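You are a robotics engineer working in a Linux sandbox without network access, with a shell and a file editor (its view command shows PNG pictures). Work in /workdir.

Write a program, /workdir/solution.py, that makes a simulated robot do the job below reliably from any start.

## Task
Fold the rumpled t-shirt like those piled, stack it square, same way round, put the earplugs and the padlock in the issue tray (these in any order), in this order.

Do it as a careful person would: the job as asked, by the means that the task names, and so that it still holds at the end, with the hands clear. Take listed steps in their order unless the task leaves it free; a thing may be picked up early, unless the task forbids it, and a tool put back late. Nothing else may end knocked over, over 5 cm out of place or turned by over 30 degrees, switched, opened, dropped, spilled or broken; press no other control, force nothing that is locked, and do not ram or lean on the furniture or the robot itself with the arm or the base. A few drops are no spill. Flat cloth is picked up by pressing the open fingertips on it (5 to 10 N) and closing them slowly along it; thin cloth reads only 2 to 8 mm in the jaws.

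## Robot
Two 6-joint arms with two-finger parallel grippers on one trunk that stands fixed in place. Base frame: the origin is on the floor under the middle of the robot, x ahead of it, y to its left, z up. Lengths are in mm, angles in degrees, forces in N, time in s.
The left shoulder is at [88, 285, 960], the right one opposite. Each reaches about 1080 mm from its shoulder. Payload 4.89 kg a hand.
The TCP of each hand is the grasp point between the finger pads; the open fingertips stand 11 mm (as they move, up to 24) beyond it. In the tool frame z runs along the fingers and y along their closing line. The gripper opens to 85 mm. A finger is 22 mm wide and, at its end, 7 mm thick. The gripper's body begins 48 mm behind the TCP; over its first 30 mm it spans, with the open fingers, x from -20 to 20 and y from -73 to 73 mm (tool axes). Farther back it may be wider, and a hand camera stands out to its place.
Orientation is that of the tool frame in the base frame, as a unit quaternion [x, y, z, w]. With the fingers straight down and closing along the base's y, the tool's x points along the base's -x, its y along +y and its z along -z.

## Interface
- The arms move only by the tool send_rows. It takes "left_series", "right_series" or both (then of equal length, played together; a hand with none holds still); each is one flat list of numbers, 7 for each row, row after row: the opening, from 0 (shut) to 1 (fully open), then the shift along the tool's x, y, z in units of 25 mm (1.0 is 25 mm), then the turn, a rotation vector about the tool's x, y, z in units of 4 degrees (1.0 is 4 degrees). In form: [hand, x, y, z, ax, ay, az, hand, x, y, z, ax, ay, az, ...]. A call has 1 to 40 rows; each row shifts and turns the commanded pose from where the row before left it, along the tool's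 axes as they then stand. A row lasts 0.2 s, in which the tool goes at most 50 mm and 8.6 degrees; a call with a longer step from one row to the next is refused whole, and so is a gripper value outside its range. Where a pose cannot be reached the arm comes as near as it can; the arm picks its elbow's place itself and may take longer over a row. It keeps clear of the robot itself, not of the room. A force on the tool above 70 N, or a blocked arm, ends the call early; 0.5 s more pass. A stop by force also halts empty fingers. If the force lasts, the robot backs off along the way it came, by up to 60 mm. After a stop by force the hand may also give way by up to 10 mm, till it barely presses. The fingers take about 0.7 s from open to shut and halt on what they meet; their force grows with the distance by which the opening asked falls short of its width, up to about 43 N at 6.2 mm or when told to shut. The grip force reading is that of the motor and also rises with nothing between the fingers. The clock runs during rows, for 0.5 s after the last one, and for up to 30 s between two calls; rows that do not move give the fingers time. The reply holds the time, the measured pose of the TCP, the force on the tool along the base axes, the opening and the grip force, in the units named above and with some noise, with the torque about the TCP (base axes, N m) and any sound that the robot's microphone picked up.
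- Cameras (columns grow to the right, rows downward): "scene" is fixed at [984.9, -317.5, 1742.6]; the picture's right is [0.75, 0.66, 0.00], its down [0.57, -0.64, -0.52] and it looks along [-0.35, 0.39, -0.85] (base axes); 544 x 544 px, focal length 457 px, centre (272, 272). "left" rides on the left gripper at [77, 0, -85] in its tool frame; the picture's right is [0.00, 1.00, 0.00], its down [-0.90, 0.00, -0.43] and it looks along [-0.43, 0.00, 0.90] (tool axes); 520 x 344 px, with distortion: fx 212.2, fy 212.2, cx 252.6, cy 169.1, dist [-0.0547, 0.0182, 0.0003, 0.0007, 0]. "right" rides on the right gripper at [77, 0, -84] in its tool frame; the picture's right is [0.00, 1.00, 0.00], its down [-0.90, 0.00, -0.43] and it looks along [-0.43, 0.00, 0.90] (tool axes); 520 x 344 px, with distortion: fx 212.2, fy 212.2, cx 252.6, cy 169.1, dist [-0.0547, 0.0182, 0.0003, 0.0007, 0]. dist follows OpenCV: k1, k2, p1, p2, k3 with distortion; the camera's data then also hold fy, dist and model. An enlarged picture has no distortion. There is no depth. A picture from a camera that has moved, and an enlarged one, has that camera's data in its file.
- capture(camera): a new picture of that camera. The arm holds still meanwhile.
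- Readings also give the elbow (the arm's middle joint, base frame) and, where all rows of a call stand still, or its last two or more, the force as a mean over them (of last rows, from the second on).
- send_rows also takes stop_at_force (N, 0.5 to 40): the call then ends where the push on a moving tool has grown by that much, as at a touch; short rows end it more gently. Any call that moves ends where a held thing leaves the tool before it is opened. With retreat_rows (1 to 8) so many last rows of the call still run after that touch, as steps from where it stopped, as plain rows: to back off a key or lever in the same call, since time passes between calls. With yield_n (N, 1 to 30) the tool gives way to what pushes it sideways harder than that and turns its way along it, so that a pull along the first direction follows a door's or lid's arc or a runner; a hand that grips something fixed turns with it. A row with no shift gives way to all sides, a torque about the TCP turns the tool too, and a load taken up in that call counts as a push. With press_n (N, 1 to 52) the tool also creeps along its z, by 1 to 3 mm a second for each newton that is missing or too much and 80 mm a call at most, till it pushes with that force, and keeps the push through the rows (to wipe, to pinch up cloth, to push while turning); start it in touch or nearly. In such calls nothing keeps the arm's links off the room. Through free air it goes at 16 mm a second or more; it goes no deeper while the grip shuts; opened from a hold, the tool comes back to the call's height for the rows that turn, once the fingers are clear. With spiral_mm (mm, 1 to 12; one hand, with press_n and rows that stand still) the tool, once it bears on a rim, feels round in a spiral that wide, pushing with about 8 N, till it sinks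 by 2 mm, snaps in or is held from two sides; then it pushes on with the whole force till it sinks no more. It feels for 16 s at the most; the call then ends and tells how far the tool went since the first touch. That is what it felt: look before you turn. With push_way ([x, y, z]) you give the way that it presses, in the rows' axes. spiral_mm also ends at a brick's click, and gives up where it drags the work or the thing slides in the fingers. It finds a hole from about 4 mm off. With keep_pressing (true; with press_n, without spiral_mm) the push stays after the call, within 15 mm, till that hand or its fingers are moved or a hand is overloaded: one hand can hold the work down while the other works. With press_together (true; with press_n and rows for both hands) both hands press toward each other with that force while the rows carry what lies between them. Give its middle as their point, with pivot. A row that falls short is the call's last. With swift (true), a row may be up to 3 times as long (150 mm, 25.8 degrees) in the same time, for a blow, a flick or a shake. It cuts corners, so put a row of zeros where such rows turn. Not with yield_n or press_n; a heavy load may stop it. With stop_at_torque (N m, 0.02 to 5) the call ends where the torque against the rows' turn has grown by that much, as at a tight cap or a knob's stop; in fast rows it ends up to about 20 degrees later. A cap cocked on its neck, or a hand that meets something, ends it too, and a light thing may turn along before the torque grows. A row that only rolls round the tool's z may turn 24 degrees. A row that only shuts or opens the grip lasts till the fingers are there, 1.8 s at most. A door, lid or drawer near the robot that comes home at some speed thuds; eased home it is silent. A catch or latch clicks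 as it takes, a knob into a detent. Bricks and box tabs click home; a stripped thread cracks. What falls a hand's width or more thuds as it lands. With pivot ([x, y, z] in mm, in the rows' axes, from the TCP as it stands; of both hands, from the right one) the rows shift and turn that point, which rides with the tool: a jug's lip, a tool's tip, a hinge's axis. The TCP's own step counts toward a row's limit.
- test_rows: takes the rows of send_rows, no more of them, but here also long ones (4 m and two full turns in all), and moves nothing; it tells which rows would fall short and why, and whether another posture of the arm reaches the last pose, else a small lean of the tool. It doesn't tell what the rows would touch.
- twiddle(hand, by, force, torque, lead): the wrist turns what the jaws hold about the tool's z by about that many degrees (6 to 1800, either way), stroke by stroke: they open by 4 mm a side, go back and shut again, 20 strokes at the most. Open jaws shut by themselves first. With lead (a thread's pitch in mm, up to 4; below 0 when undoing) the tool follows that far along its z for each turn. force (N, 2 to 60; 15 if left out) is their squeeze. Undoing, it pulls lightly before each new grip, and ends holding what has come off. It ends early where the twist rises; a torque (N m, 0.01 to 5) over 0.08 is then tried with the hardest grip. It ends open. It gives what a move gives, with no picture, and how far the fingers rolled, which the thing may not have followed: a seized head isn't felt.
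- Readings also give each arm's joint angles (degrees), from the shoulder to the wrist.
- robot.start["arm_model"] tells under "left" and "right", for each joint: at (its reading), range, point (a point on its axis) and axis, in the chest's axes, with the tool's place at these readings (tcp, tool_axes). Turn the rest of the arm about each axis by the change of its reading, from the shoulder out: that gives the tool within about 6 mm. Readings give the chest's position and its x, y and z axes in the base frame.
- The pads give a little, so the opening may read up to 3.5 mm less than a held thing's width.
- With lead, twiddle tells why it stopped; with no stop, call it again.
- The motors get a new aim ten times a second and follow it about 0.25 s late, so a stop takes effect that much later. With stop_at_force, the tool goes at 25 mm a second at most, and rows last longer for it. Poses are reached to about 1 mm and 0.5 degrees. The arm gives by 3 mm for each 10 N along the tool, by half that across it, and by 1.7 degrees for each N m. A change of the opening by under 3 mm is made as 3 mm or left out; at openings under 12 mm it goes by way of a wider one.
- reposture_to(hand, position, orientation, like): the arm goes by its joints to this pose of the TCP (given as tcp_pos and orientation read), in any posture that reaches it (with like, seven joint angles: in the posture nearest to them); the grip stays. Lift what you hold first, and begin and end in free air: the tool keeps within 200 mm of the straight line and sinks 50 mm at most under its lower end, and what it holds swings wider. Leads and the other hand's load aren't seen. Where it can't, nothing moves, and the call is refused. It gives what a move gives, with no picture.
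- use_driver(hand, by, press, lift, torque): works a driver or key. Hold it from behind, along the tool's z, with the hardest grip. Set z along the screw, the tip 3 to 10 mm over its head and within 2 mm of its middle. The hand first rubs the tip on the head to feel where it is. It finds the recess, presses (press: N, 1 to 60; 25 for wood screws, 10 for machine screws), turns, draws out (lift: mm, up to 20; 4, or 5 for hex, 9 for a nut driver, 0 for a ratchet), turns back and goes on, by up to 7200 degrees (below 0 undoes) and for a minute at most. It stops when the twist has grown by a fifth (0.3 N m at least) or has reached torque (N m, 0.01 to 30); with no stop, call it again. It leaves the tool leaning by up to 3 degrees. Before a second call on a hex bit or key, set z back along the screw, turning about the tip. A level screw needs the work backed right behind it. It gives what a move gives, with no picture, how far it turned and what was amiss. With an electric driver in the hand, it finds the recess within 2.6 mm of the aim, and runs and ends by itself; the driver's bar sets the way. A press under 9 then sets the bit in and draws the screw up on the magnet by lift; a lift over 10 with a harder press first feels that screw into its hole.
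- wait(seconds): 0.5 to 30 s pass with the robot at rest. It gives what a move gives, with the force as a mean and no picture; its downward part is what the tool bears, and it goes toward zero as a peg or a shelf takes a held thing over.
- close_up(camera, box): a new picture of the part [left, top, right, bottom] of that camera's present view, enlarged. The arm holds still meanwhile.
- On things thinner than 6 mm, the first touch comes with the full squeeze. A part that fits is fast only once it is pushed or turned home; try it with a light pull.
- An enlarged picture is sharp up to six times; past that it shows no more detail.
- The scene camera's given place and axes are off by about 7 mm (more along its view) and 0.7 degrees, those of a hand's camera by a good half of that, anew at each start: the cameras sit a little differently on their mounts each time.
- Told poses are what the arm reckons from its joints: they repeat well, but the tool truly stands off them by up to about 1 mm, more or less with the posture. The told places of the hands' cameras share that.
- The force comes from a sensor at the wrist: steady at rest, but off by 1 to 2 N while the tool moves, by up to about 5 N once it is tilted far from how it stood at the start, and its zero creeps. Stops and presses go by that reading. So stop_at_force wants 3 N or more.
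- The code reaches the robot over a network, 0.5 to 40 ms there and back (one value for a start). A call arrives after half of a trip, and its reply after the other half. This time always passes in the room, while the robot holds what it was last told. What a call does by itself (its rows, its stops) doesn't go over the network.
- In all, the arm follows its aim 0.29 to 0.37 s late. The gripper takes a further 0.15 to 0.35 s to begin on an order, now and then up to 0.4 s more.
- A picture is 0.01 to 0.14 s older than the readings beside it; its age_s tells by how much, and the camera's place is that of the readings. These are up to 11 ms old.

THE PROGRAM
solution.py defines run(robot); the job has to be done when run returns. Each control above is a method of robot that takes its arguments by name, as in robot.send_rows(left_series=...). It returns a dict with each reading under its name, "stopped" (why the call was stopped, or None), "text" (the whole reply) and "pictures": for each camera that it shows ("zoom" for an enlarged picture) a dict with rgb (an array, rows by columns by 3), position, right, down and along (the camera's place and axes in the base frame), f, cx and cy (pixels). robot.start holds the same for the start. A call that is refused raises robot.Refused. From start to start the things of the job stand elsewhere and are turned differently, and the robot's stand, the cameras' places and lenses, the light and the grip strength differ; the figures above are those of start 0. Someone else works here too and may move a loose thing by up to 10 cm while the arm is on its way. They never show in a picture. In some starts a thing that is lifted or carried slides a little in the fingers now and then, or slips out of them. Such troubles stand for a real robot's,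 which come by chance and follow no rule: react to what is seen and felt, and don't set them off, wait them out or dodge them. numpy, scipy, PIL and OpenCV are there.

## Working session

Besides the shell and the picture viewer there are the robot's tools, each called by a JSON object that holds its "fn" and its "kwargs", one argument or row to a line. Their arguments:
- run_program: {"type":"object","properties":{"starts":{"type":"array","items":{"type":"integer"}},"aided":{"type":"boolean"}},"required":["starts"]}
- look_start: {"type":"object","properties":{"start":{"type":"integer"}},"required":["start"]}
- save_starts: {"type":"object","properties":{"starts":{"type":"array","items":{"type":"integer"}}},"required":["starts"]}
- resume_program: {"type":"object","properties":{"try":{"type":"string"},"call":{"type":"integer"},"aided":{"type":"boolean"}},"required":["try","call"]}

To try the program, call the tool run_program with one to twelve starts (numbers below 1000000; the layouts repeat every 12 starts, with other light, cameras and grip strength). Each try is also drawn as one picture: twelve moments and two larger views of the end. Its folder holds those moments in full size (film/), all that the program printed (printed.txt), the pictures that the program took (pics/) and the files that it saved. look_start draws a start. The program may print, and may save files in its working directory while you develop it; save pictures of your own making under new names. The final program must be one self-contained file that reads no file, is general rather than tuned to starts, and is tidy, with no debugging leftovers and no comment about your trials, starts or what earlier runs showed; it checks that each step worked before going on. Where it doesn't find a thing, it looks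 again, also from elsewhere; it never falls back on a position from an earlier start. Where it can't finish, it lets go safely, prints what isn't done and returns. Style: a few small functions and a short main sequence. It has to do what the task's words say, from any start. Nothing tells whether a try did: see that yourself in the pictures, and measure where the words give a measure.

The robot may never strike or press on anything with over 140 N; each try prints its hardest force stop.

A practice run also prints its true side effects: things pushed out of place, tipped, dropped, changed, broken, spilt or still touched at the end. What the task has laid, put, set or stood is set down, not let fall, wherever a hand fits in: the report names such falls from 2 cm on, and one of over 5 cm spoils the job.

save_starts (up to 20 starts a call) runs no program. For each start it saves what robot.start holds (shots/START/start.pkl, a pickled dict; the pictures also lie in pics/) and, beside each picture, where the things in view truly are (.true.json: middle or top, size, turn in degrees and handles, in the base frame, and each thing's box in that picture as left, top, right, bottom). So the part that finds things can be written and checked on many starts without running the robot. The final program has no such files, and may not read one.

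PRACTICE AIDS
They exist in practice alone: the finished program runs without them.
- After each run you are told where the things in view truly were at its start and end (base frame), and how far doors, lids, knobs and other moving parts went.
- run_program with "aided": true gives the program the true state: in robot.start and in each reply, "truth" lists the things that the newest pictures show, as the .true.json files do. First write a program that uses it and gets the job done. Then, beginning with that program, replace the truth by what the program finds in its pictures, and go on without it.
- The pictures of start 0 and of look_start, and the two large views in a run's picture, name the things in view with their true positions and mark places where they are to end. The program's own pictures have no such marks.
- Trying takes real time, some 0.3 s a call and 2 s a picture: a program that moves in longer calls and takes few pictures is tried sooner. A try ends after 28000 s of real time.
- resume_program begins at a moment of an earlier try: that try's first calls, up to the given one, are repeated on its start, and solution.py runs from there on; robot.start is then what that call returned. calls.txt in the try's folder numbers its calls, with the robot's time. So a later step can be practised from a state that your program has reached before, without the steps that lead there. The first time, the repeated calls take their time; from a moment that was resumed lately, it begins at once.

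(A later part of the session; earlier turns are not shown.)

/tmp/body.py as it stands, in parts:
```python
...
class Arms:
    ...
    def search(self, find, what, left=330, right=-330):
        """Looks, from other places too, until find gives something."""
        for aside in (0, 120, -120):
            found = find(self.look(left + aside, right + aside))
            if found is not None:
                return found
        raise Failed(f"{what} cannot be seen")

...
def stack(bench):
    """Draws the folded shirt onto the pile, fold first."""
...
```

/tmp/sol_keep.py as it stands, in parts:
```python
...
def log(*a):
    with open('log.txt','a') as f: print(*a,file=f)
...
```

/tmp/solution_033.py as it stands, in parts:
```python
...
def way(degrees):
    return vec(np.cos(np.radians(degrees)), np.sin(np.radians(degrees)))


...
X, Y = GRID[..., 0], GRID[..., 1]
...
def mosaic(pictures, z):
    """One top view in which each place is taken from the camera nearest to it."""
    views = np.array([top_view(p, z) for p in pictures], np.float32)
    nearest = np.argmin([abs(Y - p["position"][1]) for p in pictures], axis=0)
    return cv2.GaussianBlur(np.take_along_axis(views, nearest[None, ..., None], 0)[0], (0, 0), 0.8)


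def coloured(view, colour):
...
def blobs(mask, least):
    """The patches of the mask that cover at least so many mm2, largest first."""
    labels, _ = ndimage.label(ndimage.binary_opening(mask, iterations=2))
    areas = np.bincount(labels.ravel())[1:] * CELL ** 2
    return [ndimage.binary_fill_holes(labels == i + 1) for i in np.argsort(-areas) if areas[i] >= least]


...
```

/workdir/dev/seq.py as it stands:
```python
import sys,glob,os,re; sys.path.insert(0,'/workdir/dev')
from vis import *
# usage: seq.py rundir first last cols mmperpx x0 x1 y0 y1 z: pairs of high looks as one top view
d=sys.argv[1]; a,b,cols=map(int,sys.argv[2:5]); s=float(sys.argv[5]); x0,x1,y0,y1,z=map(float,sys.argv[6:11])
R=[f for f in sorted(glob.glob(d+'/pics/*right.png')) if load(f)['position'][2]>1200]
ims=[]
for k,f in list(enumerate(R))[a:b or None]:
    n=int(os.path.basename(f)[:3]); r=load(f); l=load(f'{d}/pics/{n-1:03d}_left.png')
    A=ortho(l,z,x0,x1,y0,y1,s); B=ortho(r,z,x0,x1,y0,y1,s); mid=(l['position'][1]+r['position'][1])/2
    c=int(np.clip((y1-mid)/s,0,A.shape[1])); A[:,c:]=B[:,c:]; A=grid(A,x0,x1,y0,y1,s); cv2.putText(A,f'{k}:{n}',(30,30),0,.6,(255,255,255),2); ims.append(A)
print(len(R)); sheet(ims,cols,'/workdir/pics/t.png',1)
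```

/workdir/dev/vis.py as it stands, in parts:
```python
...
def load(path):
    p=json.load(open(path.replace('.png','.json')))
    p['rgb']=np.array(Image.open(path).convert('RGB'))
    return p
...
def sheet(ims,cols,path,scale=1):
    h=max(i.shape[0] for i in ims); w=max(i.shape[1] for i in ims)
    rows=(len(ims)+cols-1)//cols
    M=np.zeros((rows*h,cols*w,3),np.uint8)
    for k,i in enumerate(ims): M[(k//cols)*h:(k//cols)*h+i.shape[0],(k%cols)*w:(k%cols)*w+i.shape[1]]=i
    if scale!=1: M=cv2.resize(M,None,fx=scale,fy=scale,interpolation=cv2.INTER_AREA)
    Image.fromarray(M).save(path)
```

View /workdir/pics/t.png

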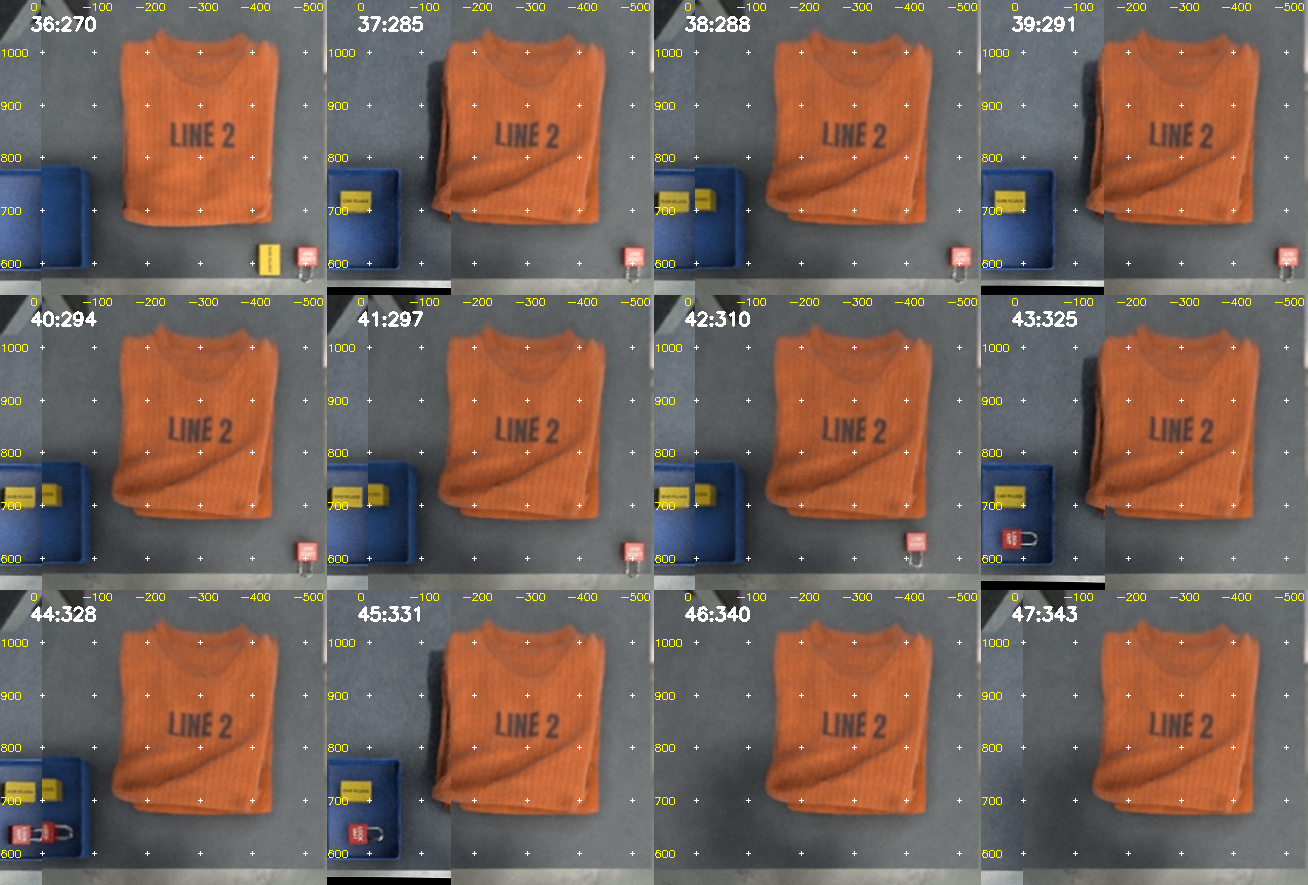

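```bash
cd /workdir && python3 - <<'E'
import glob,re,numpy as np
nums=lambda t:[float(v) for v in re.findall(r'-?\d+\.?\d*',t)]
for run in ('026','027','028','029','032'):
  for d in sorted(glob.glob(f'runs/{run}_*'),key=lambda p:int(re.findall(r'\d+',p)[-1])):
    try: L=open(d+'/log.txt').read().split('\n')
    except: continue
    lens=[int(re.search(r'length \((\d+)',l)[1]) for l in L if ' length (' in l]
    g=lambda k:next((nums(l.split(k,1)[1]) for l in L if k in l),None)
    S=g('packet own'); H=g('home own'); E=g('end own'); out=''
    if S and len(S)>27:
        c=np.array(S[17:29]).reshape(4,3)[:,:2]; neck=np.array(S[12:14]); top=c[np.argsort(-c[:,1])[:2]]
        out+=f' neck-mid {neck[0]-top[:,0].mean():5.0f}'
    if H and E and len(H)>27 and len(E)>27:
        out+=f' moved after home {np.abs(np.array(H[17:29])-np.array(E[17:29])).max():3.0f} top {H[16]:.0f}->{E[16]:.0f}'
    print(d[5:],int(d.split('start')[1])%12,lens,out)
E
```

```text
026_start108 0 [566, 660]  neck-mid   -10 moved after home   6 top 815->814
026_start109 1 [541, 627, 633]  neck-mid   -13 moved after home   0 top 813->813
026_start110 2 [557, 637, 667]  neck-mid   -10 moved after home   0 top 813->813
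026_start111 3 [554, 643, 643]  neck-mid   -18 moved after home   0 top 842->842
026_start112 4 [540, 636, 643]  neck-mid   -10 moved after home   0 top 816->816
026_start113 5 [549, 622, 646]  neck-mid   -18 moved after home  29 top 816->827
026_start114 6 [639, 651]  neck-mid   -20 moved after home   0 top 816->816
026_start115 7 [601, 599, 613]  neck-mid   -56 moved after home   5 top 818->818
026_start116 8 [543, 639, 644]  neck-mid    10 moved after home   0 top 814->814
026_start117 9 [544, 633, 633]  neck-mid   -15 moved after home   5 top 813->814
026_start118 10 [561, 645]  neck-mid     0 moved after home   0 top 811->811
026_start119 11 [557, 653]  neck-mid     0 moved after home   0 top 816->816
027_start120 0 [563, 649]  neck-mid   -17 moved after home  47 top 816->829
027_start121 1 [556, 659]  neck-mid   -12 moved after home   0 top 813->813
027_start122 2 [553, 646]  neck-mid   -15 moved after home   0 top 812->812
027_start123 3 [567, 659]  neck-mid   -30 moved after home   0 top 813->813
027_start124 4 [549, 656]  neck-mid    10 moved after home   0 top 815->815
027_start125 5 [565, 662]  neck-mid    -8 moved after home 321 top 812->820
027_start126 6 [559, 647]  neck-mid   -12 moved after home   0 top 814->814
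027_start127 7 [612, 649]  neck-mid   -44 moved after home 334 top 817->817
027_start128 8 [559, 627, 627, 642, 637]  neck-mid   -24 moved after home   0 top 812->812
027_start129 9 [555, 658]  neck-mid     4 moved after home  10 top 813->817
027_start130 10 [573, 646]  neck-mid     1 moved after home   0 top 826->826
027_start131 11 [560, 675]  neck-mid    10 moved after home   0 top 825->825
028_start132 0 [543, 642, 652]  neck-mid     7 moved after home   8 top 813->819
028_start133 1 [546, 644, 656]  neck-mid     8 moved after home   0 top 816->816
028_start134 2 [558, 652]  neck-mid    -2 moved after home   0 top 814->814
028_start135 3 [562, 672]  neck-mid     6 moved after home   0 top 815->815
028_start136 4 [590, 673]  neck-mid     9 moved after home   0 top 814->814
028_start137 5 [554, 649]  neck-mid     9 moved after home  22 top 819->822
028_start138 6 [555, 648]  neck-mid     8 moved after home   0 top 813->813
028_start139 7 [574, 649]  neck-mid    -4 moved after home   8 top 815->815
028_start140 8 [560, 661]  neck-mid     2
028_start141 9 [537, 555, 561, 562, 565, 568] 
028_start142 10 [567, 653]  neck-mid    -3 moved after home   0 top 813->813
028_start143 11 [] 
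029_start141 9 [538, 558, 560] 
032_start144 0 [556, 637, 664]  neck-mid    12 moved after home  10 top 814->817
032_start145 1 [555, 656]  neck-mid     8 moved after home   0 top 812->812
032_start146 2 [521, 599, 620]  neck-mid    -6 moved after home   0 top 818->818
032_start147 3 [591, 655]  neck-mid    -8 moved after home   0 top 813->813
032_start148 4 [553, 674]  neck-mid    12 moved after home   0 top 815->815
032_start149 5 [560, 625, 662]  neck-mid   -14 moved after home  18 top 819->824
032_start150 6 [564, 661]  neck-mid    12 moved after home   0 top 814->814
032_start151 7 [563, 639, 648]  neck-mid     0 moved after home   8 top 809->810
032_start152 8 [584, 649]  neck-mid    -7 moved after home   0 top 814->814
032_start153 9 [548, 607, 623]  neck-mid     4 moved after home  21 top 816->817
032_start154 10 [559, 609, 663]  neck-mid   -12 moved after home   0 top 822->822
032_start155 11 [543, 649]  neck-mid     4 moved after home   0 top 817->817
```

```bash
cd /workdir && cat dev/st.py | head -40; grep -n "spread own\|seam (\|line (\|fold1 own\|far fold\|packet own" runs/032_start153/log.txt | cut -c1-230
```

```text
import sys,glob,os,re; sys.path.insert(0,'/workdir/dev')
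from vis import *
# usage: st.py run stages cols scale [starts] [x0,x1,y0,y1] : top view at the look that precedes the k-th scene picture; stage = name in the log
run=sys.argv[1]; stages=sys.argv[2].split(','); cols=int(sys.argv[3]); s=float(sys.argv[4])
only=[int(i) for i in sys.argv[5].split(',')] if len(sys.argv)>5 and sys.argv[5]!='-' else None
a=(*([int(v) for v in sys.argv[6].split(',')] if len(sys.argv)>6 else (540,1140,-420,520)),s)
Z={'stacked':790,'home':790,'packet':755,'fold2':750}
ims=[]
for d in sorted(glob.glob(f'/workdir/runs/{run}_*'),key=lambda p:int(re.findall(r'\d+',p)[-1])):
    if only and int(re.findall(r'\d+',d)[-1]) not in only: continue
    fs=sorted(glob.glob(d+'/pics/*.png'),key=lambda f:int(os.path.basename(f).split('_')[0]))
    prs=[(f,g) for f,g in zip(fs,fs[1:]) if f.endswith('left.png') and g.endswith('right.png') and not os.path.basename(f).startswith('000')]
    L=open(d+'/log.txt').read().split('\n'); row=[]
    for st in stages:
        name,_,nth=st.partition(':')
        hits=[i for i,l in enumerate(L) if l.strip().startswith(name+' own')]
        if len(hits)<=int(nth or 0): row.append(np.zeros((10,10,3),np.uint8)); continue
        n=next((int(l[1:].split()[0]) for l in L[hits[int(nth or 0)]:] if l.startswith('#')),9999)
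        k=sum(1 for l in open(d+'/calls.txt') if l.split()[0].isdigit() and int(l.split()[0])<n and ('capture' in l or 'close_up' in l))
        taken=[f for f in fs if not os.path.basename(f).startswith('000')][:k]
        f,g=[p for p in prs if p[1] in taken][-1]
        P,Q=load(f),load(g); z=Z.get(name,744)
        A,B=ortho(P,z,*a),ortho(Q,z,*a)
        c=max(0,int((a[3]-(P['position'][1]+Q['position'][1])/2)/s)); A[:,c:]=B[:,c:]
        im=grid(A,*a); cv2.putText(im,os.path.basename(d)[9:]+' '+name,(30,30),0,.6,(255,255,255),2); row.append(im)
    if any(len(r)>10 for r in row): ims+=row
sheet(ims,cols,'/workdir/pics/t.png',1)
40:    spread own [[664, -357, 584], [985, -388, 742], [1067, 155, 741], [666, 170, 730]] neck [750, 201, 742] open 0.64 top 767.0
41:#118 t=173.2 w=771 seam ([ 995. -176.] 87.3) tip 1092.0 armpit 1000.0 corner 988.0
42:#118 t=173.2 w=771 line ([852. 257.] [ 872. -377.] 634)
51:    fold1 own [[654, -227, 703], [883, -241, 742], [764, 295, 742], [634, 289, 594]] neck [871, 427, 742] open 0.64 top 762.0
52:#134 t=215.7 w=1175 far fold ([993. 102.] 88.7)
53:#134 t=215.7 w=1175 line ([726. 408.] [ 733. -231.] 639)
72:    packet own [[819, 52, 741], [895, 49, 741], [765, 229, 741], [878, 241, 745]] neck [853, 364, 742] open 0.3 top 782.0 corners [[978, 350, 747], [719, 358, 758], [713, 4, 753], [971, -10, 756]]
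```

```bash
cd /workdir && cat > dev/pr.py <<'E'
import sys,glob,os,re,pickle; sys.path.insert(0,'/workdir/dev')
from vis import *
from scipy import ndimage
import importlib.util
spec=importlib.util.spec_from_file_location('sol','/tmp/solution_033.py'); S=importlib.util.module_from_spec(spec); spec.loader.exec_module(S)
nums=lambda t:[float(v) for v in re.findall(r'-?\d+\.?\d*',t)]
def arr(p): return {k:(np.array(v,float) if isinstance(v,list) else v) for k,v in p.items()}
def stage(d,L,name):
    fs=sorted(glob.glob(d+'/pics/*.png'),key=lambda f:int(os.path.basename(f).split('_')[0]))
    prs=[(f,g) for f,g in zip(fs,fs[1:]) if f.endswith('left.png') and g.endswith('right.png') and not os.path.basename(f).startswith('000')]
    hits=[i for i,l in enumerate(L) if l.strip().startswith(name+' own')]
    if len(hits)!=1: return None
    n=next((int(l[1:].split()[0]) for l in L[hits[0]:] if l.startswith('#')),9999)
    k=sum(1 for l in open(d+'/calls.txt') if l.split()[0].isdigit() and int(l.split()[0])<n and ('capture' in l or 'close_up' in l))
    taken=[f for f in fs if not os.path.basename(f).startswith('000')][:k]
    return [p for p in prs if p[1] in taken][-1]
rows=[]
for run in ('025','026','027','028','032'):
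  for d in sorted(glob.glob(f'/workdir/runs/{run}_*')):
    L=open(d+'/log.txt').read().split('\n'); a,b=stage(d,L,'spread'),stage(d,L,'fold1')
    if not a or not b: continue
    g=lambda k:next((nums(l.split(k,1)[1]) for l in L if k in l),None)
    i=next(i for i,l in enumerate(L) if ' seam (' in l)
    if 'armpit' not in L[i]: continue
    r=dict(d=d,spread=a,fold1=b,front=g('bench (')[0],neck0=g('spread own')[12:14],neck1=g('fold1 own')[12:14],seam=nums(L[i].split('seam')[1]),line=nums(L[i+1].split('line')[1]),fold=g('far fold ('),packet=g('packet own'),
           lens=[int(re.search(r'length \((\d+)',l)[1]) for l in L if ' length (' in l])
    rows.append(r)
pickle.dump(rows,open('/tmp/pr.pkl','wb')); print(len(rows))
E
python3 dev/pr.py && cat > /tmp/pr2.py <<'E'
exec(open('/workdir/dev/pr.py').read().split('rows=[]')[0])
rows=pickle.load(open('/tmp/pr.pkl','rb'))
def find_print(pics,mask):
    red=np.log(S.mosaic(pics,744)[...,0]+10)
    dark=ndimage.grey_closing(red,9)-red
    dark*=ndimage.binary_erosion(mask,iterations=4)
    ink=dark>0.3
    return dark,ink
ims=[];T=[]
for r in rows:
    out=[]
    for st in ('spread','fold1'):
        pics=[arr(load(f)) for f in r[st]]
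        m=S.blobs(S.coloured(S.mosaic(pics,744),'orange')&(S.X>r['front']+4)&(S.Y>-420),30000)[0]
        dark,ink=find_print(pics,m)
        score=ndimage.uniform_filter(np.maximum(dark-0.15,0),(66,26)); i,j=np.unravel_index(score.argmax(),score.shape)
        sel=ink&(abs(S.X-S.X[i,j])<80)&(abs(S.Y-S.Y[i,j])<36)
        lo,hi=np.percentile(S.X[sel],(1,99)) if sel.any() else (0,0)
        out+=[lo,hi,S.Y[i,j],score.max(),S.Y[m].max()]
        if st=='spread':
            im=np.clip(dark*300,0,255).astype(np.uint8); im=np.dstack([im,np.where(sel,0,im),np.where(sel,0,im)]); im[m&(im[...,0]<40)]=40
            a=(int(r['front'])-440)//2; ims.append(np.ascontiguousarray(im[a:a+130,420:660][::-1,::-1]))
    f=r['fold']; dist=lambda p:(np.array(f[:2])-p)@S.way(f[2]-90)
    r['print']=out; r['dist']=dist(np.array(r['neck1']))
    print(r['d'][-12:],r['lens'],'neck0',r['neck0'][0],'print',np.round(out[:3]),round(out[3],2),'w',out[1]-out[0],'| far-neck',out[1]-r['neck0'][0],'pinch',r['line'][0],'pinch-neck',r['line'][0]-r['neck0'][0],'pinch-print',r['line'][0]-out[1],'=> neck to fold',round(r['dist']))
pickle.dump(rows,open('/tmp/pr.pkl','wb')); sheet(ims,6,'/workdir/pics/t.png',1)
E
python3 /tmp/pr2.py
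```

```text
58
025_start100 [542, 658] neck0 640.0 print [606. 722.  52.] 0.07 w 116.0 | far-neck 82.0 pinch 764.0 pinch-neck 124.0 pinch-print 42.0 => neck to fold 139
025_start101 [540, 616, 635] neck0 600.0 print [592. 685. 180.] 0.05 w 92.62 | far-neck 84.62 pinch 743.0 pinch-neck 143.0 pinch-print 58.379999999999995 => neck to fold 161
025_start102 [565, 659] neck0 691.0 print [652. 768. 106.] 0.06 w 116.0 | far-neck 77.0 pinch 814.0 pinch-neck 123.0 pinch-print 46.0 => neck to fold 127
025_start103 [583, 654] neck0 664.0 print [652. 747. 128.] 0.03 w 94.89999999999998 | far-neck 82.89999999999998 pinch 792.0 pinch-neck 128.0 pinch-print 45.10000000000002 => neck to fold 135
025_start104 [546, 670] neck0 632.0 print [598. 712.  88.] 0.08 w 114.0 | far-neck 80.0 pinch 754.0 pinch-neck 122.0 pinch-print 42.0 => neck to fold 125
025_start105 [553, 653] neck0 748.0 print [700. 820.  98.] 0.09 w 120.0 | far-neck 72.0 pinch 859.0 pinch-neck 111.0 pinch-print 39.0 => neck to fold 133
025_start106 [570, 641, 667] neck0 744.0 print [692. 810. 190.] 0.06 w 118.0 | far-neck 66.0 pinch 854.0 pinch-neck 110.0 pinch-print 44.0 => neck to fold 133
025_start107 [570, 658] neck0 638.0 print [600. 712.  86.] 0.07 w 112.0 | far-neck 74.0 pinch 761.0 pinch-neck 123.0 pinch-print 49.0 => neck to fold 148
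/025_start96 [605, 611, 619] neck0 704.0 print [634. 754.  94.] 0.05 w 120.0 | far-neck 50.0 pinch 803.0 pinch-neck 99.0 pinch-print 49.0 => neck to fold 105
/025_start97 [555, 667] neck0 738.0 print [724. 838.  66.] 0.05 w 114.0 | far-neck 100.0 pinch 879.0 pinch-neck 141.0 pinch-print 41.0 => neck to fold 148
/025_start98 [567, 661] neck0 714.0 print [664. 780.  74.] 0.06 w 116.0 | far-neck 66.0 pinch 804.0 pinch-neck 90.0 pinch-print 24.0 => neck to fold 116
/025_start99 [557, 656] neck0 646.0 print [606. 720.  86.] 0.04 w 114.0 | far-neck 74.0 pinch 752.0 pinch-neck 106.0 pinch-print 32.0 => neck to fold 120
026_start108 [566, 660] neck0 686.0 print [656. 772. 150.] 0.06 w 116.27999999999997 | far-neck 86.0 pinch 816.0 pinch-neck 130.0 pinch-print 44.0 => neck to fold 135
026_start109 [541, 627, 633] neck0 719.0 print [682. 786.  42.] 0.03 w 104.0 | far-neck 67.0 pinch 840.0 pinch-neck 121.0 pinch-print 54.0 => neck to fold 134
026_start110 [557, 637, 667] neck0 643.0 print [632. 730.  54.] 0.06 w 98.0 | far-neck 87.0 pinch 769.0 pinch-neck 126.0 pinch-print 39.0 => neck to fold 142
026_start111 [554, 643, 643] neck0 587.0 print [656. 680.  78.] 0.03 w 24.0 | far-neck 93.0 pinch 724.0 pinch-neck 137.0 pinch-print 44.0 => neck to fold 140
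026_start112 [540, 636, 643] neck0 627.0 print [580. 696.  26.] 0.04 w 116.01999999999998 | far-neck 69.0 pinch 756.0 pinch-neck 129.0 pinch-print 60.0 => neck to fold 124
026_start113 [549, 622, 646] neck0 606.0 print [588. 684. 172.] 0.04 w 95.65999999999997 | far-neck 77.65999999999997 pinch 735.0 pinch-neck 129.0 pinch-print 51.34000000000003 => neck to fold 140
026_start114 [639, 651] neck0 704.0 print [672. 786. 238.] 0.06 w 114.0 | far-neck 82.0 pinch 838.0 pinch-neck 134.0 pinch-print 52.0 => neck to fold 160
026_start115 [601, 599, 613] neck0 671.0 print [628. 752.  96.] 0.07 w 124.0 | far-neck 81.0 pinch 805.0 pinch-neck 134.0 pinch-print 53.0 => neck to fold 166
026_start116 [543, 639, 644] neck0 635.0 print [586. 701.  68.] 0.07 w 114.65999999999997 | far-neck 65.65999999999997 pinch 749.0 pinch-neck 114.0 pinch-print 48.34000000000003 => neck to fold 123
026_start117 [544, 633, 633] neck0 753.0 print [690. 808.  84.] 0.08 w 118.0 | far-neck 55.0 pinch 846.0 pinch-neck 93.0 pinch-print 38.0 => neck to fold 147
026_start118 [561, 645] neck0 708.0 print [696. 790. 200.] 0.04 w 94.0 | far-neck 82.0 pinch 845.0 pinch-neck 137.0 pinch-print 55.0 => neck to fold 125
026_start119 [557, 653] neck0 658.0 print [610. 728.  40.] 0.05 w 118.0 | far-neck 70.0 pinch 772.0 pinch-neck 114.0 pinch-print 44.0 => neck to fold 139
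027_start120 [563, 649] neck0 680.0 print [664. 779. 158.] 0.07 w 115.25999999999999 | far-neck 99.25999999999999 pinch 809.0 pinch-neck 129.0 pinch-print 29.74000000000001 => neck to fold 142
027_start121 [556, 659] neck0 759.0 print [732. 850.  78.] 0.06 w 118.0 | far-neck 91.0 pinch 873.0 pinch-neck 114.0 pinch-print 23.0 => neck to fold 143
027_start122 [553, 646] neck0 689.0 print [662. 776.  64.] 0.07 w 114.0 | far-neck 87.0 pinch 803.0 pinch-neck 114.0 pinch-print 27.0 => neck to fold 140
027_start123 [567, 659] neck0 617.0 print [592. 708. 104.] 0.06 w 116.0 | far-neck 91.0 pinch 763.0 pinch-neck 146.0 pinch-print 55.0 => neck to fold 156
027_start124 [549, 656] neck0 652.0 print [600. 714.  44.] 0.06 w 114.0 | far-neck 62.0 pinch 751.0 pinch-neck 99.0 pinch-print 37.0 => neck to fold 116
027_start125 [565, 662] neck0 646.0 print [602. 732. 202.] 0.09 w 130.0 | far-neck 86.0 pinch 757.0 pinch-neck 111.0 pinch-print 25.0 => neck to fold 131
027_start126 [559, 647] neck0 686.0 print [658. 776.  92.] 0.07 w 118.0 | far-neck 90.0 pinch 817.0 pinch-neck 131.0 pinch-print 41.0 => neck to fold 129
027_start127 [612, 649] neck0 692.0 print [660. 778. 190.] 0.07 w 118.0 | far-neck 86.0 pinch 842.0 pinch-neck 150.0 pinch-print 64.0 => neck to fold 172
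027_start128 [559, 627, 627, 642, 637] neck0 610.0 print [606. 698.  90.] 0.07 w 92.0 | far-neck 88.0 pinch 739.0 pinch-neck 129.0 pinch-print 41.0 => neck to fold 150
027_start129 [555, 658] neck0 727.0 print [690. 804.  80.] 0.03 w 114.0 | far-neck 77.0 pinch 847.0 pinch-neck 120.0 pinch-print 43.0 => neck to fold 135
027_start130 [573, 646] neck0 753.0 print [706. 818. 198.] 0.05 w 112.0 | far-neck 65.0 pinch 853.0 pinch-neck 100.0 pinch-print 35.0 => neck to fold 143
027_start131 [560, 675] neck0 658.0 print [614. 732.  66.] 0.07 w 118.0 | far-neck 74.0 pinch 770.0 pinch-neck 112.0 pinch-print 38.0 => neck to fold 123
028_start132 [543, 642, 652] neck0 668.0 print [658. 751. 130.] 0.05 w 93.31999999999994 | far-neck 83.31999999999994 pinch 780.0 pinch-neck 112.0 pinch-print 28.680000000000064 => neck to fold 120
028_start133 [546, 644, 656] neck0 741.0 print [702. 816.  40.] 0.04 w 114.0 | far-neck 75.0 pinch 844.0 pinch-neck 103.0 pinch-print 28.0 => neck to fold 126
028_start134 [558, 652] neck0 678.0 print [653. 770.  58.] 0.05 w 117.05999999999995 | far-neck 92.0 pinch 793.0 pinch-neck 115.0 pinch-print 23.0 => neck to fold 132
028_start135 [562, 672] neck0 636.0 print [605. 718. 110.] 0.05 w 113.01999999999998 | far-neck 82.0 pinch 743.0 pinch-neck 107.0 pinch-print 25.0 => neck to fold 122
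028_start136 [590, 673] neck0 657.0 print [612. 730. 120.] 0.06 w 118.0 | far-neck 73.0 pinch 763.0 pinch-neck 106.0 pinch-print 33.0 => neck to fold 126
028_start137 [554, 649] neck0 642.0 print [620. 732. 192.] 0.06 w 112.0 | far-neck 90.0 pinch 751.0 pinch-neck 109.0 pinch-print 19.0 => neck to fold 118
028_start138 [555, 648] neck0 685.0 print [646. 762.  98.] 0.09 w 116.0 | far-neck 77.0 pinch 791.0 pinch-neck 106.0 pinch-print 29.0 => neck to fold 120
028_start139 [574, 649] neck0 678.0 print [658. 776. 148.] 0.06 w 118.0 | far-neck 98.0 pinch 810.0 pinch-neck 132.0 pinch-print 34.0 => neck to fold 131
028_start140 [560, 661] neck0 630.0 print [594. 710. 106.] 0.07 w 116.0 | far-neck 80.0 pinch 745.0 pinch-neck 115.0 pinch-print 35.0 => neck to fold 119
028_start142 [567, 653] neck0 752.0 print [696. 814. 202.] 0.07 w 118.0 | far-neck 62.0 pinch 844.0 pinch-neck 92.0 pinch-print 30.0 => neck to fold 136
032_start144 [556, 637, 664] neck0 685.0 print [642. 760. 140.] 0.06 w 118.0 | far-neck 75.0 pinch 780.0 pinch-neck 95.0 pinch-print 20.0 => neck to fold 117
032_start145 [555, 656] neck0 758.0 print [716. 832.  48.] 0.03 w 116.0 | far-neck 74.0 pinch 856.0 pinch-neck 98.0 pinch-print 24.0 => neck to fold 117
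032_start146 [521, 599, 620] neck0 629.0 print [700. 718.  46.] 0.02 w 18.200000000000045 | far-neck 89.20000000000005 pinch 746.0 pinch-neck 117.0 pinch-print 27.799999999999955 => neck to fold 133
032_start147 [591, 655] neck0 655.0 print [608. 725. 132.] 0.05 w 116.70000000000005 | far-neck 69.70000000000005 pinch 769.0 pinch-neck 114.0 pinch-print 44.299999999999955 => neck to fold 142
032_start148 [553, 674] neck0 639.0 print [606. 726.  60.] 0.09 w 119.60000000000002 | far-neck 86.60000000000002 pinch 754.0 pinch-neck 115.0 pinch-print 28.399999999999977 => neck to fold 117
032_start149 [560, 625, 662] neck0 642.0 print [601. 720. 182.] 0.09 w 119.25999999999999 | far-neck 78.0 pinch 751.0 pinch-neck 109.0 pinch-print 31.0 => neck to fold 131
032_start150 [564, 661] neck0 680.0 print [654. 770. 100.] 0.06 w 116.0 | far-neck 90.0 pinch 779.0 pinch-neck 99.0 pinch-print 9.0 => neck to fold 115
032_start151 [563, 639, 648] neck0 659.0 print [642. 739. 114.] 0.05 w 96.86000000000001 | far-neck 79.86000000000001 pinch 776.0 pinch-neck 117.0 pinch-print 37.139999999999986 => neck to fold 125
032_start152 [584, 649] neck0 634.0 print [612. 726. 138.] 0.05 w 114.0 | far-neck 92.0 pinch 763.0 pinch-neck 129.0 pinch-print 37.0 => neck to fold 130
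032_start153 [548, 607, 623] neck0 750.0 print [698. 810.  80.] 0.04 w 112.0 | far-neck 60.0 pinch 852.0 pinch-neck 102.0 pinch-print 42.0 => neck to fold 129
032_start154 [559, 609, 663] neck0 719.0 print [698. 794. 190.] 0.04 w 96.0 | far-neck 75.0 pinch 831.0 pinch-neck 112.0 pinch-print 37.0 => neck to fold 143
032_start155 [543, 649] neck0 607.0 print [605. 700.  54.] 0.07 w 95.15999999999997 | far-neck 93.0 pinch 735.0 pinch-neck 128.0 pinch-print 35.0 => neck to fold 119
```

```bash
cd /workdir && cat > /tmp/pr3.py <<'E'
import pickle,numpy as np
rows=pickle.load(open('/tmp/pr.pkl','rb'))
rows=[r for r in rows if not (r['lens'][0]>=600 and r['lens'][0]<620)]
y=np.array([r['dist']-r['line'][0] for r in rows])   # minus the place of the neck in the cloth, as seen by the pinch
arm=np.array([r['seam'][-2] for r in rows]); cor=np.array([r['seam'][-1] for r in rows]); pr=np.array([r['print'][1] for r in rows]); neck=np.array([r['neck0'][0] for r in rows]); tip=np.array([r['seam'][-3] for r in rows])
def fit(name,*cols,base):
    A=np.stack([np.ones(len(y)),*cols],1); t=-y-base; c=np.linalg.lstsq(A,t,rcond=None)[0]; e=t-A@c
    print(name,np.round(c,2),'sd',e.std().round(1),'max',abs(e).max().round())
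fit('current',base=arm+0.7*(arm-cor)); fit('armpit',arm-cor,base=arm); fit('print',base=pr); fit('print+slope',pr-cor,base=pr); fit('neck',base=neck); fit('both',arm-pr,arm-cor,base=pr); fit('all',arm-pr,arm-cor,neck-pr,base=pr); fit('tip',arm-pr,arm-cor,tip-pr,base=pr)
print('armpit-print',np.percentile(arm-pr,(0,10,50,90,100)))
# print to far fold after the tuck
d=np.array([(np.array(r['fold'][:2])-[r['print'][6],r['print'][7]])@[np.sin(np.radians(r['fold'][2])),-np.cos(np.radians(r['fold'][2]))] for r in rows]); n=np.array([r['dist'] for r in rows])
print('after tuck: neck dist - print dist',(n-d).mean().round(1),(n-d).std().round(1))
E
python3 /tmp/pr3.py
```

```text
current [-282.53] sd 9.5 max 21.0
armpit [-281.23    0.77] sd 9.4 max 21.0
print [-95.05] sd 11.1 max 31.0
print+slope [-77.33   0.08] sd 11.0 max 34.0
neck [-15.45] sd 12.4 max 38.0
both [-223.37    0.7     0.64] sd 9.2 max 21.0
all [-206.91    0.69    0.52    0.22] sd 9.0 max 18.0
tip [-2.3207e+02  6.9000e-01  6.2000e-01  3.0000e-02] sd 9.2 max 21.0
armpit-print [178. 190. 198. 212. 222.]
after tuck: neck dist - print dist 60.9 7.8
```

```bash
cd /workdir && cut -c1-200 runs/031_start141/log.txt | head -60; python3 dev/seq.py runs/031_start141 0 8 3 2.2 640 1200 -420 620 744
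```

```text
#4 t=149.4 w=33 dragged | l [809, -27, 753] F[1, 2, 5] w86.2 g0.5 | r [878, -301, 753] F[1, 2, 5] w86.2 g0.3
#7 t=153.1 w=43 line ([965. 214.] [ 989. -372.] 587)
#10 t=160.8 w=59 touch | l [963, 192, 770] F[1, 0, 1] w42.1 g0.1 | r [984, -341, 769] F[0, 0, 1] w42.9 g0.0
#11 t=163.5 w=72 shut | l [964, 192, 769] F[-1, 0, 6] w4.3 g20.0 | r [984, -340, 768] F[0, -1, 6] w2.0 g19.6
#15 t=169.9 w=103 touch | l [964, 192, 770] F[0, 0, 2] w4.3 g19.5 | r [983, -325, 768] F[0, 0, 0] w55.4 g0.0
#16 t=172.0 w=114 shut | l [964, 192, 770] F[0, 0, 2] w4.3 g19.7 | r [983, -325, 769] F[-1, 0, 6] w3.5 g19.6
#18 t=180.2 w=157 taut | l [598, 445, 1199] F[1, -3, -1] w4.3 g19.9 | r [598, -104, 1195] F[0, 3, -1] w3.1 g19.9
    hang2 own [[586, -134, 723], [617, -147, 1168], [631, 438, 1105], [600, 361, 585]] neck [623, 481, 919] open 0.08 top 1187.0
#20 t=186.3 w=188 laid2 | l [990, 417, 776] F[-1, -4, 1] w4.3 g19.9 | r [986, -139, 776] F[-1, 4, 0] w3.1 g20.2
    laid own [[650, -171, 639], [1013, -149, 742], [936, 416, 741], [656, 318, 482]] neck [740, 484, 742] open 0.65 top 768.0
#26 t=193.2 w=202 length (669 [ 832. -168.] [808. 500.])
2
```

View /workdir/pics/t.png

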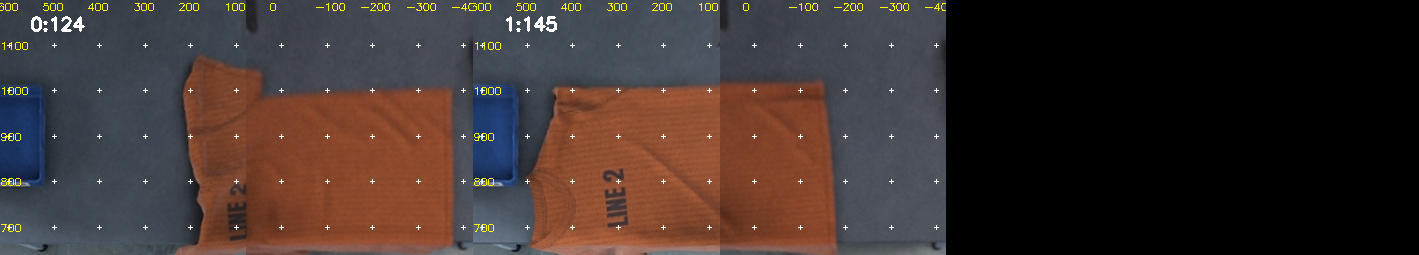

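```bash
cd /workdir; cat dev/rot.py; python3 dev/rot.py 027 028 032 2>&1 | tail -50 | cut -c1-200
```

```text
import sys,glob,re,os,numpy as np
nums=lambda t:[float(v) for v in re.findall(r'-?\d+\.?\d*',t)]
R=[]
for run in sys.argv[1:]:
  for d in sorted(glob.glob(f'/workdir/runs/{run}_*'),key=lambda p:int(re.findall(r'\d+',p)[-1])):
    L=open(d+'/log.txt').read().split('\n'); g=lambda k:next((nums(l.split(k,1)[1]) for l in L if k in l),None)
    A,B,P,T=g('packet own'),g('stacked own'),g(' packet ('),g('stacked pile [')
    if not B: continue
    a,b=np.reshape(A[:15],(5,3))[:,:2],np.reshape(B[:15],(5,3))[:,:2]
    k=next(i for i,l in enumerate(L) if '== (stack)' in l); e=next(i for i,l in enumerate(L) if ' slid |' in l)
    t=[nums(l.split('|',1)[1]) for l in L[k:e] if ' touch |' in l]; s=[nums(l.split('|',1)[1]) for l in L[k:e] if ' shut |' in l]; z=nums(L[e].split('|',1)[1])
    u=np.array([np.cos(np.radians(P[2])),np.sin(np.radians(P[2]))]); v=np.array([u[1],-u[0]])
    C=np.reshape(A[17:29],(4,3))[:,:2]-P[:2]; f=C[np.argsort(C@u)[:2]]; f=f[np.argsort(f@v)]@u+P[3]/2
    move=(b-a); hand=(np.array(z[:2])+z[8:10]-np.array(s[-1][:2])-s[-1][8:10])/2
    lat=(move@v).mean(); al=(move@u).mean()
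    Cb=np.reshape(B[17:29],(4,3))[:,:2]-T[:2]; ub=np.array([-np.sin(np.radians(T[3])),np.cos(np.radians(T[3]))]); vb=np.array([ub[1],-ub[0]])
    fb=Cb[np.argsort(Cb@ub)[:2]]; fb=fb[np.argsort(fb@vb)]; tb=Cb[np.argsort(Cb@ub)[2:]]
    print(os.path.basename(d)[9:],f'lat {lat-hand@v:4.0f} along {al-hand@u:4.0f} | fold near/far {f[0]:4.0f} {f[1]:4.0f} | touch z {t[0][2]:.0f} {t[0][10]:.0f} shut z {s[0][2]:.0f} {s[0][10]:.0f} w {s[0][6]} {s[0][14]} end w {z[6]} {z[14]} n{len(t)} | top {np.mean(tb@vb):4.0f} fold {np.mean(fb@vb):3.0f} ends {fb[0]@ub:.0f} {fb[1]@ub:.0f} pileyaw {T[3]+90-P[2]:.1f}')
    R.append((lat-hand@v,al-hand@u,f[1]-f[0],f.mean(),s[0][6]-s[0][14],z[6]-z[14],t[0][2]-t[0][10],np.mean(tb@vb),np.mean(fb@ub)))
R=np.array(R); print('mean',R.mean(0).round(1),'sd',R.std(0).round(1)); print(np.corrcoef(R.T)[[0,1,7,8]].round(2))
120 lat   -4 along   97 | fold near/far   16   10 | touch z 778 776 shut z 778 774 w 5.6 3.2 end w 5.2 3.2 n1 | top  -15 fold  -5 ends -177 -171 pileyaw 1.0
121 lat   10 along   99 | fold near/far    4    6 | touch z 778 777 shut z 777 774 w 4.9 5.6 end w 3.6 4.9 n1 | top   -9 fold  -5 ends -164 -170 pileyaw -0.4
122 lat    5 along   99 | fold near/far    9    1 | touch z 777 779 shut z 774 775 w 6.5 7.9 end w 4.0 6.5 n1 | top   14 fold -10 ends -167 -183 pileyaw 1.5
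123 lat   -6 along   97 | fold near/far   11   25 | touch z 777 774 shut z 774 770 w 4.3 1.9 end w 4.3 1.9 n1 | top   -1 fold  -3 ends -169 -152 pileyaw -0.6
124 lat   13 along   98 | fold near/far    7   10 | touch z 777 778 shut z 774 774 w 2.3 4.0 end w 2.0 4.0 n1 | top    8 fold   8 ends -173 -168 pileyaw 0.3
125 lat   -1 along  104 | fold near/far   10   11 | touch z 778 776 shut z 774 774 w 6.9 3.3 end w 6.0 2.4 n1 | top   -4 fold  -4 ends -170 -171 pileyaw 1.5
126 lat  -11 along   80 | fold near/far    6    8 | touch z 778 774 shut z 774 772 w 5.7 3.6 end w 5.2 3.6 n1 | top    4 fold  -3 ends -171 -167 pileyaw 2.1
127 lat    6 along   93 | fold near/far   13   11 | touch z 778 772 shut z 775 773 w 4.6 6.8 end w 4.6 6.8 n1 | top   16 fold  -5 ends -160 -187 pileyaw 1.8
128 lat    7 along  106 | fold near/far    2    5 | touch z 778 776 shut z 777 773 w 6.0 4.0 end w 3.1 3.6 n1 | top    2 fold   1 ends -168 -180 pileyaw 1.5
129 lat    8 along   88 | fold near/far   14    6 | touch z 776 774 shut z 774 775 w 3.1 6.3 end w 3.1 6.1 n1 | top    5 fold   3 ends -173 -176 pileyaw -0.4
130 lat   -8 along   94 | fold near/far    1    6 | touch z 773 774 shut z 771 773 w 6.7 4.4 end w 4.8 3.1 n1 | top  -23 fold   7 ends -187 -163 pileyaw -0.6
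131 lat    3 along   89 | fold near/far   -5   -1 | touch z 774 772 shut z 773 772 w 6.4 6.0 end w 4.8 4.8 n1 | top   -7 fold   4 ends -187 -167 pileyaw -2.5
132 lat   -6 along  104 | fold near/far    8    6 | touch z 780 780 shut z 777 773 w 4.5 3.2 end w 4.5 3.2 n1 | top   -7 fold  -4 ends -166 -172 pileyaw 0.6
133 lat   -3 along   94 | fold near/far   12   -0 | touch z 779 778 shut z 774 774 w 5.5 4.4 end w 4.4 4.0 n1 | top  -16 fold  -2 ends -172 -172 pileyaw 0.8
134 lat    4 along  102 | fold near/far    9   -2 | touch z 780 778 shut z 776 778 w 4.0 7.2 end w 4.0 6.8 n1 | top   17 fold  -3 ends -172 -183 pileyaw 1.9
135 lat    0 along  103 | fold near/far    5    6 | touch z 778 777 shut z 774 772 w 2.9 3.9 end w 2.9 3.1 n1 | top  -12 fold   7 ends -168 -158 pileyaw 0.0
136 lat    4 along  102 | fold near/far    4   -5 | touch z 780 778 shut z 776 778 w 5.6 6.5 end w 3.6 4.4 n1 | top   -9 fold  -7 ends -166 -182 pileyaw 0.7
137 lat    8 along  100 | fold near/far    8    3 | touch z 777 778 shut z 775 778 w 4.5 7.3 end w 3.5 7.3 n1 | top    5 fold -12 ends -156 -173 pileyaw 1.5
138 lat    4 along   85 | fold near/far    2    2 | touch z 776 775 shut z 772 774 w 6.5 6.5 end w 5.2 5.9 n1 | top    8 fold  -4 ends -169 -182 pileyaw 1.2
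139 lat    2 along   83 | fold near/far    3    6 | touch z 776 775 shut z 773 774 w 7.1 7.7 end w 5.3 4.8 n1 | top   20 fold  -3 ends -166 -169 pileyaw 1.2
140 lat   -2 along   82 | fold near/far   17    5 | touch z 774 773 shut z 771 771 w 4.1 7.2 end w 3.5 5.2 n1 | top    2 fold  -1 ends -161 -169 pileyaw -0.2
142 lat    6 along   86 | fold near/far   22    7 | touch z 777 775 shut z 773 774 w 3.2 7.0 end w 3.2 4.8 n1 | top   14 fold  -1 ends -172 -175 pileyaw 0.0
144 lat    8 along   93 | fold near/far    9   11 | touch z 776 775 shut z 773 773 w 3.9 3.9 end w 3.9 3.9 n1 | top    8 fold  -7 ends -164 -165 pileyaw 0.8
145 lat   -2 along   99 | fold near/far    3    2 | touch z 779 777 shut z 777 777 w 4.5 7.5 end w 3.9 7.2 n1 | top    2 fold  -7 ends -188 -191 pileyaw 1.0
146 lat    8 along   80 | fold near/far   -2    8 | touch z 775 773 shut z 773 773 w 6.6 6.6 end w 5.2 4.9 n1 | top    1 fold  -3 ends -191 -193 pileyaw 1.5
147 lat   14 along  109 | fold near/far   10    4 | touch z 781 775 shut z 776 773 w 2.4 3.1 end w 2.0 3.1 n1 | top   -6 fold  -4 ends -153 -177 pileyaw 0.9
148 lat   -3 along   87 | fold near/far   18   -3 | touch z 777 777 shut z 776 775 w 8.0 8.0 end w 6.4 5.2 n1 | top   -3 fold  -6 ends -173 -166 pileyaw -0.1
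149 lat   11 along   92 | fold near/far   15    6 | touch z 775 776 shut z 773 774 w 1.9 3.5 end w 1.9 3.5 n1 | top    3 fold  -6 ends -162 -175 pileyaw 0.8
150 lat    7 along   84 | fold near/far    6   12 | touch z 775 775 shut z 774 773 w 3.6 4.4 end w 3.6 4.0 n1 | top   -1 fold  -2 ends -178 -174 pileyaw 1.3
151 lat    8 along   84 | fold near/far    3    6 | touch z 775 775 shut z 773 774 w 7.2 5.3 end w 4.8 5.3 n1 | top    7 fold  -5 ends -169 -174 pileyaw 1.3
152 lat   11 along  101 | fold near/far    8    5 | touch z 778 777 shut z 774 775 w 2.8 4.0 end w 2.8 3.7 n1 | top    9 fold -13 ends -159 -178 pileyaw 1.0
153 lat    9 along   88 | fold near/far    4   -4 | touch z 779 778 shut z 775 774 w 4.1 7.1 end w 3.7 6.5 n1 | top   -8 fold   5 ends -188 -180 pileyaw -1.8
154 lat  -15 along  112 | fold near/far   14   23 | touch z 778 780 shut z 776 777 w 2.5 0.9 end w 2.5 1.9 n2 | top  -18 fold   1 ends -178 -159 pileyaw -0.1
155 lat    2 along   89 | fold near/far   14   10 | touch z 776 778 shut z 771 774 w 4.4 3.6 end w 4.4 3.6 n1 | top    5 fold  -5 ends -166 -176 pileyaw 0.6
mean [   2.9   94.2   -2.1    7.1   -0.4   -0.5    1.1    0.4 -172.1] sd [ 6.8  8.6  7.5  4.8  2.   1.7  1.9 10.3  6.7]
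[[ 1.   -0.05 -0.17 -0.3  -0.51 -0.59  0.12  0.44 -0.1 ]
 [-0.05  1.    0.05  0.13  0.14 -0.01 -0.01 -0.32  0.26]
 [ 0.44 -0.32 -0.13  0.02 -0.47 -0.43  0.12  1.   -0.01]
 [-0.1   0.26 -0.01  0.48  0.2   0.25 -0.05 -0.01  1.  ]]
```

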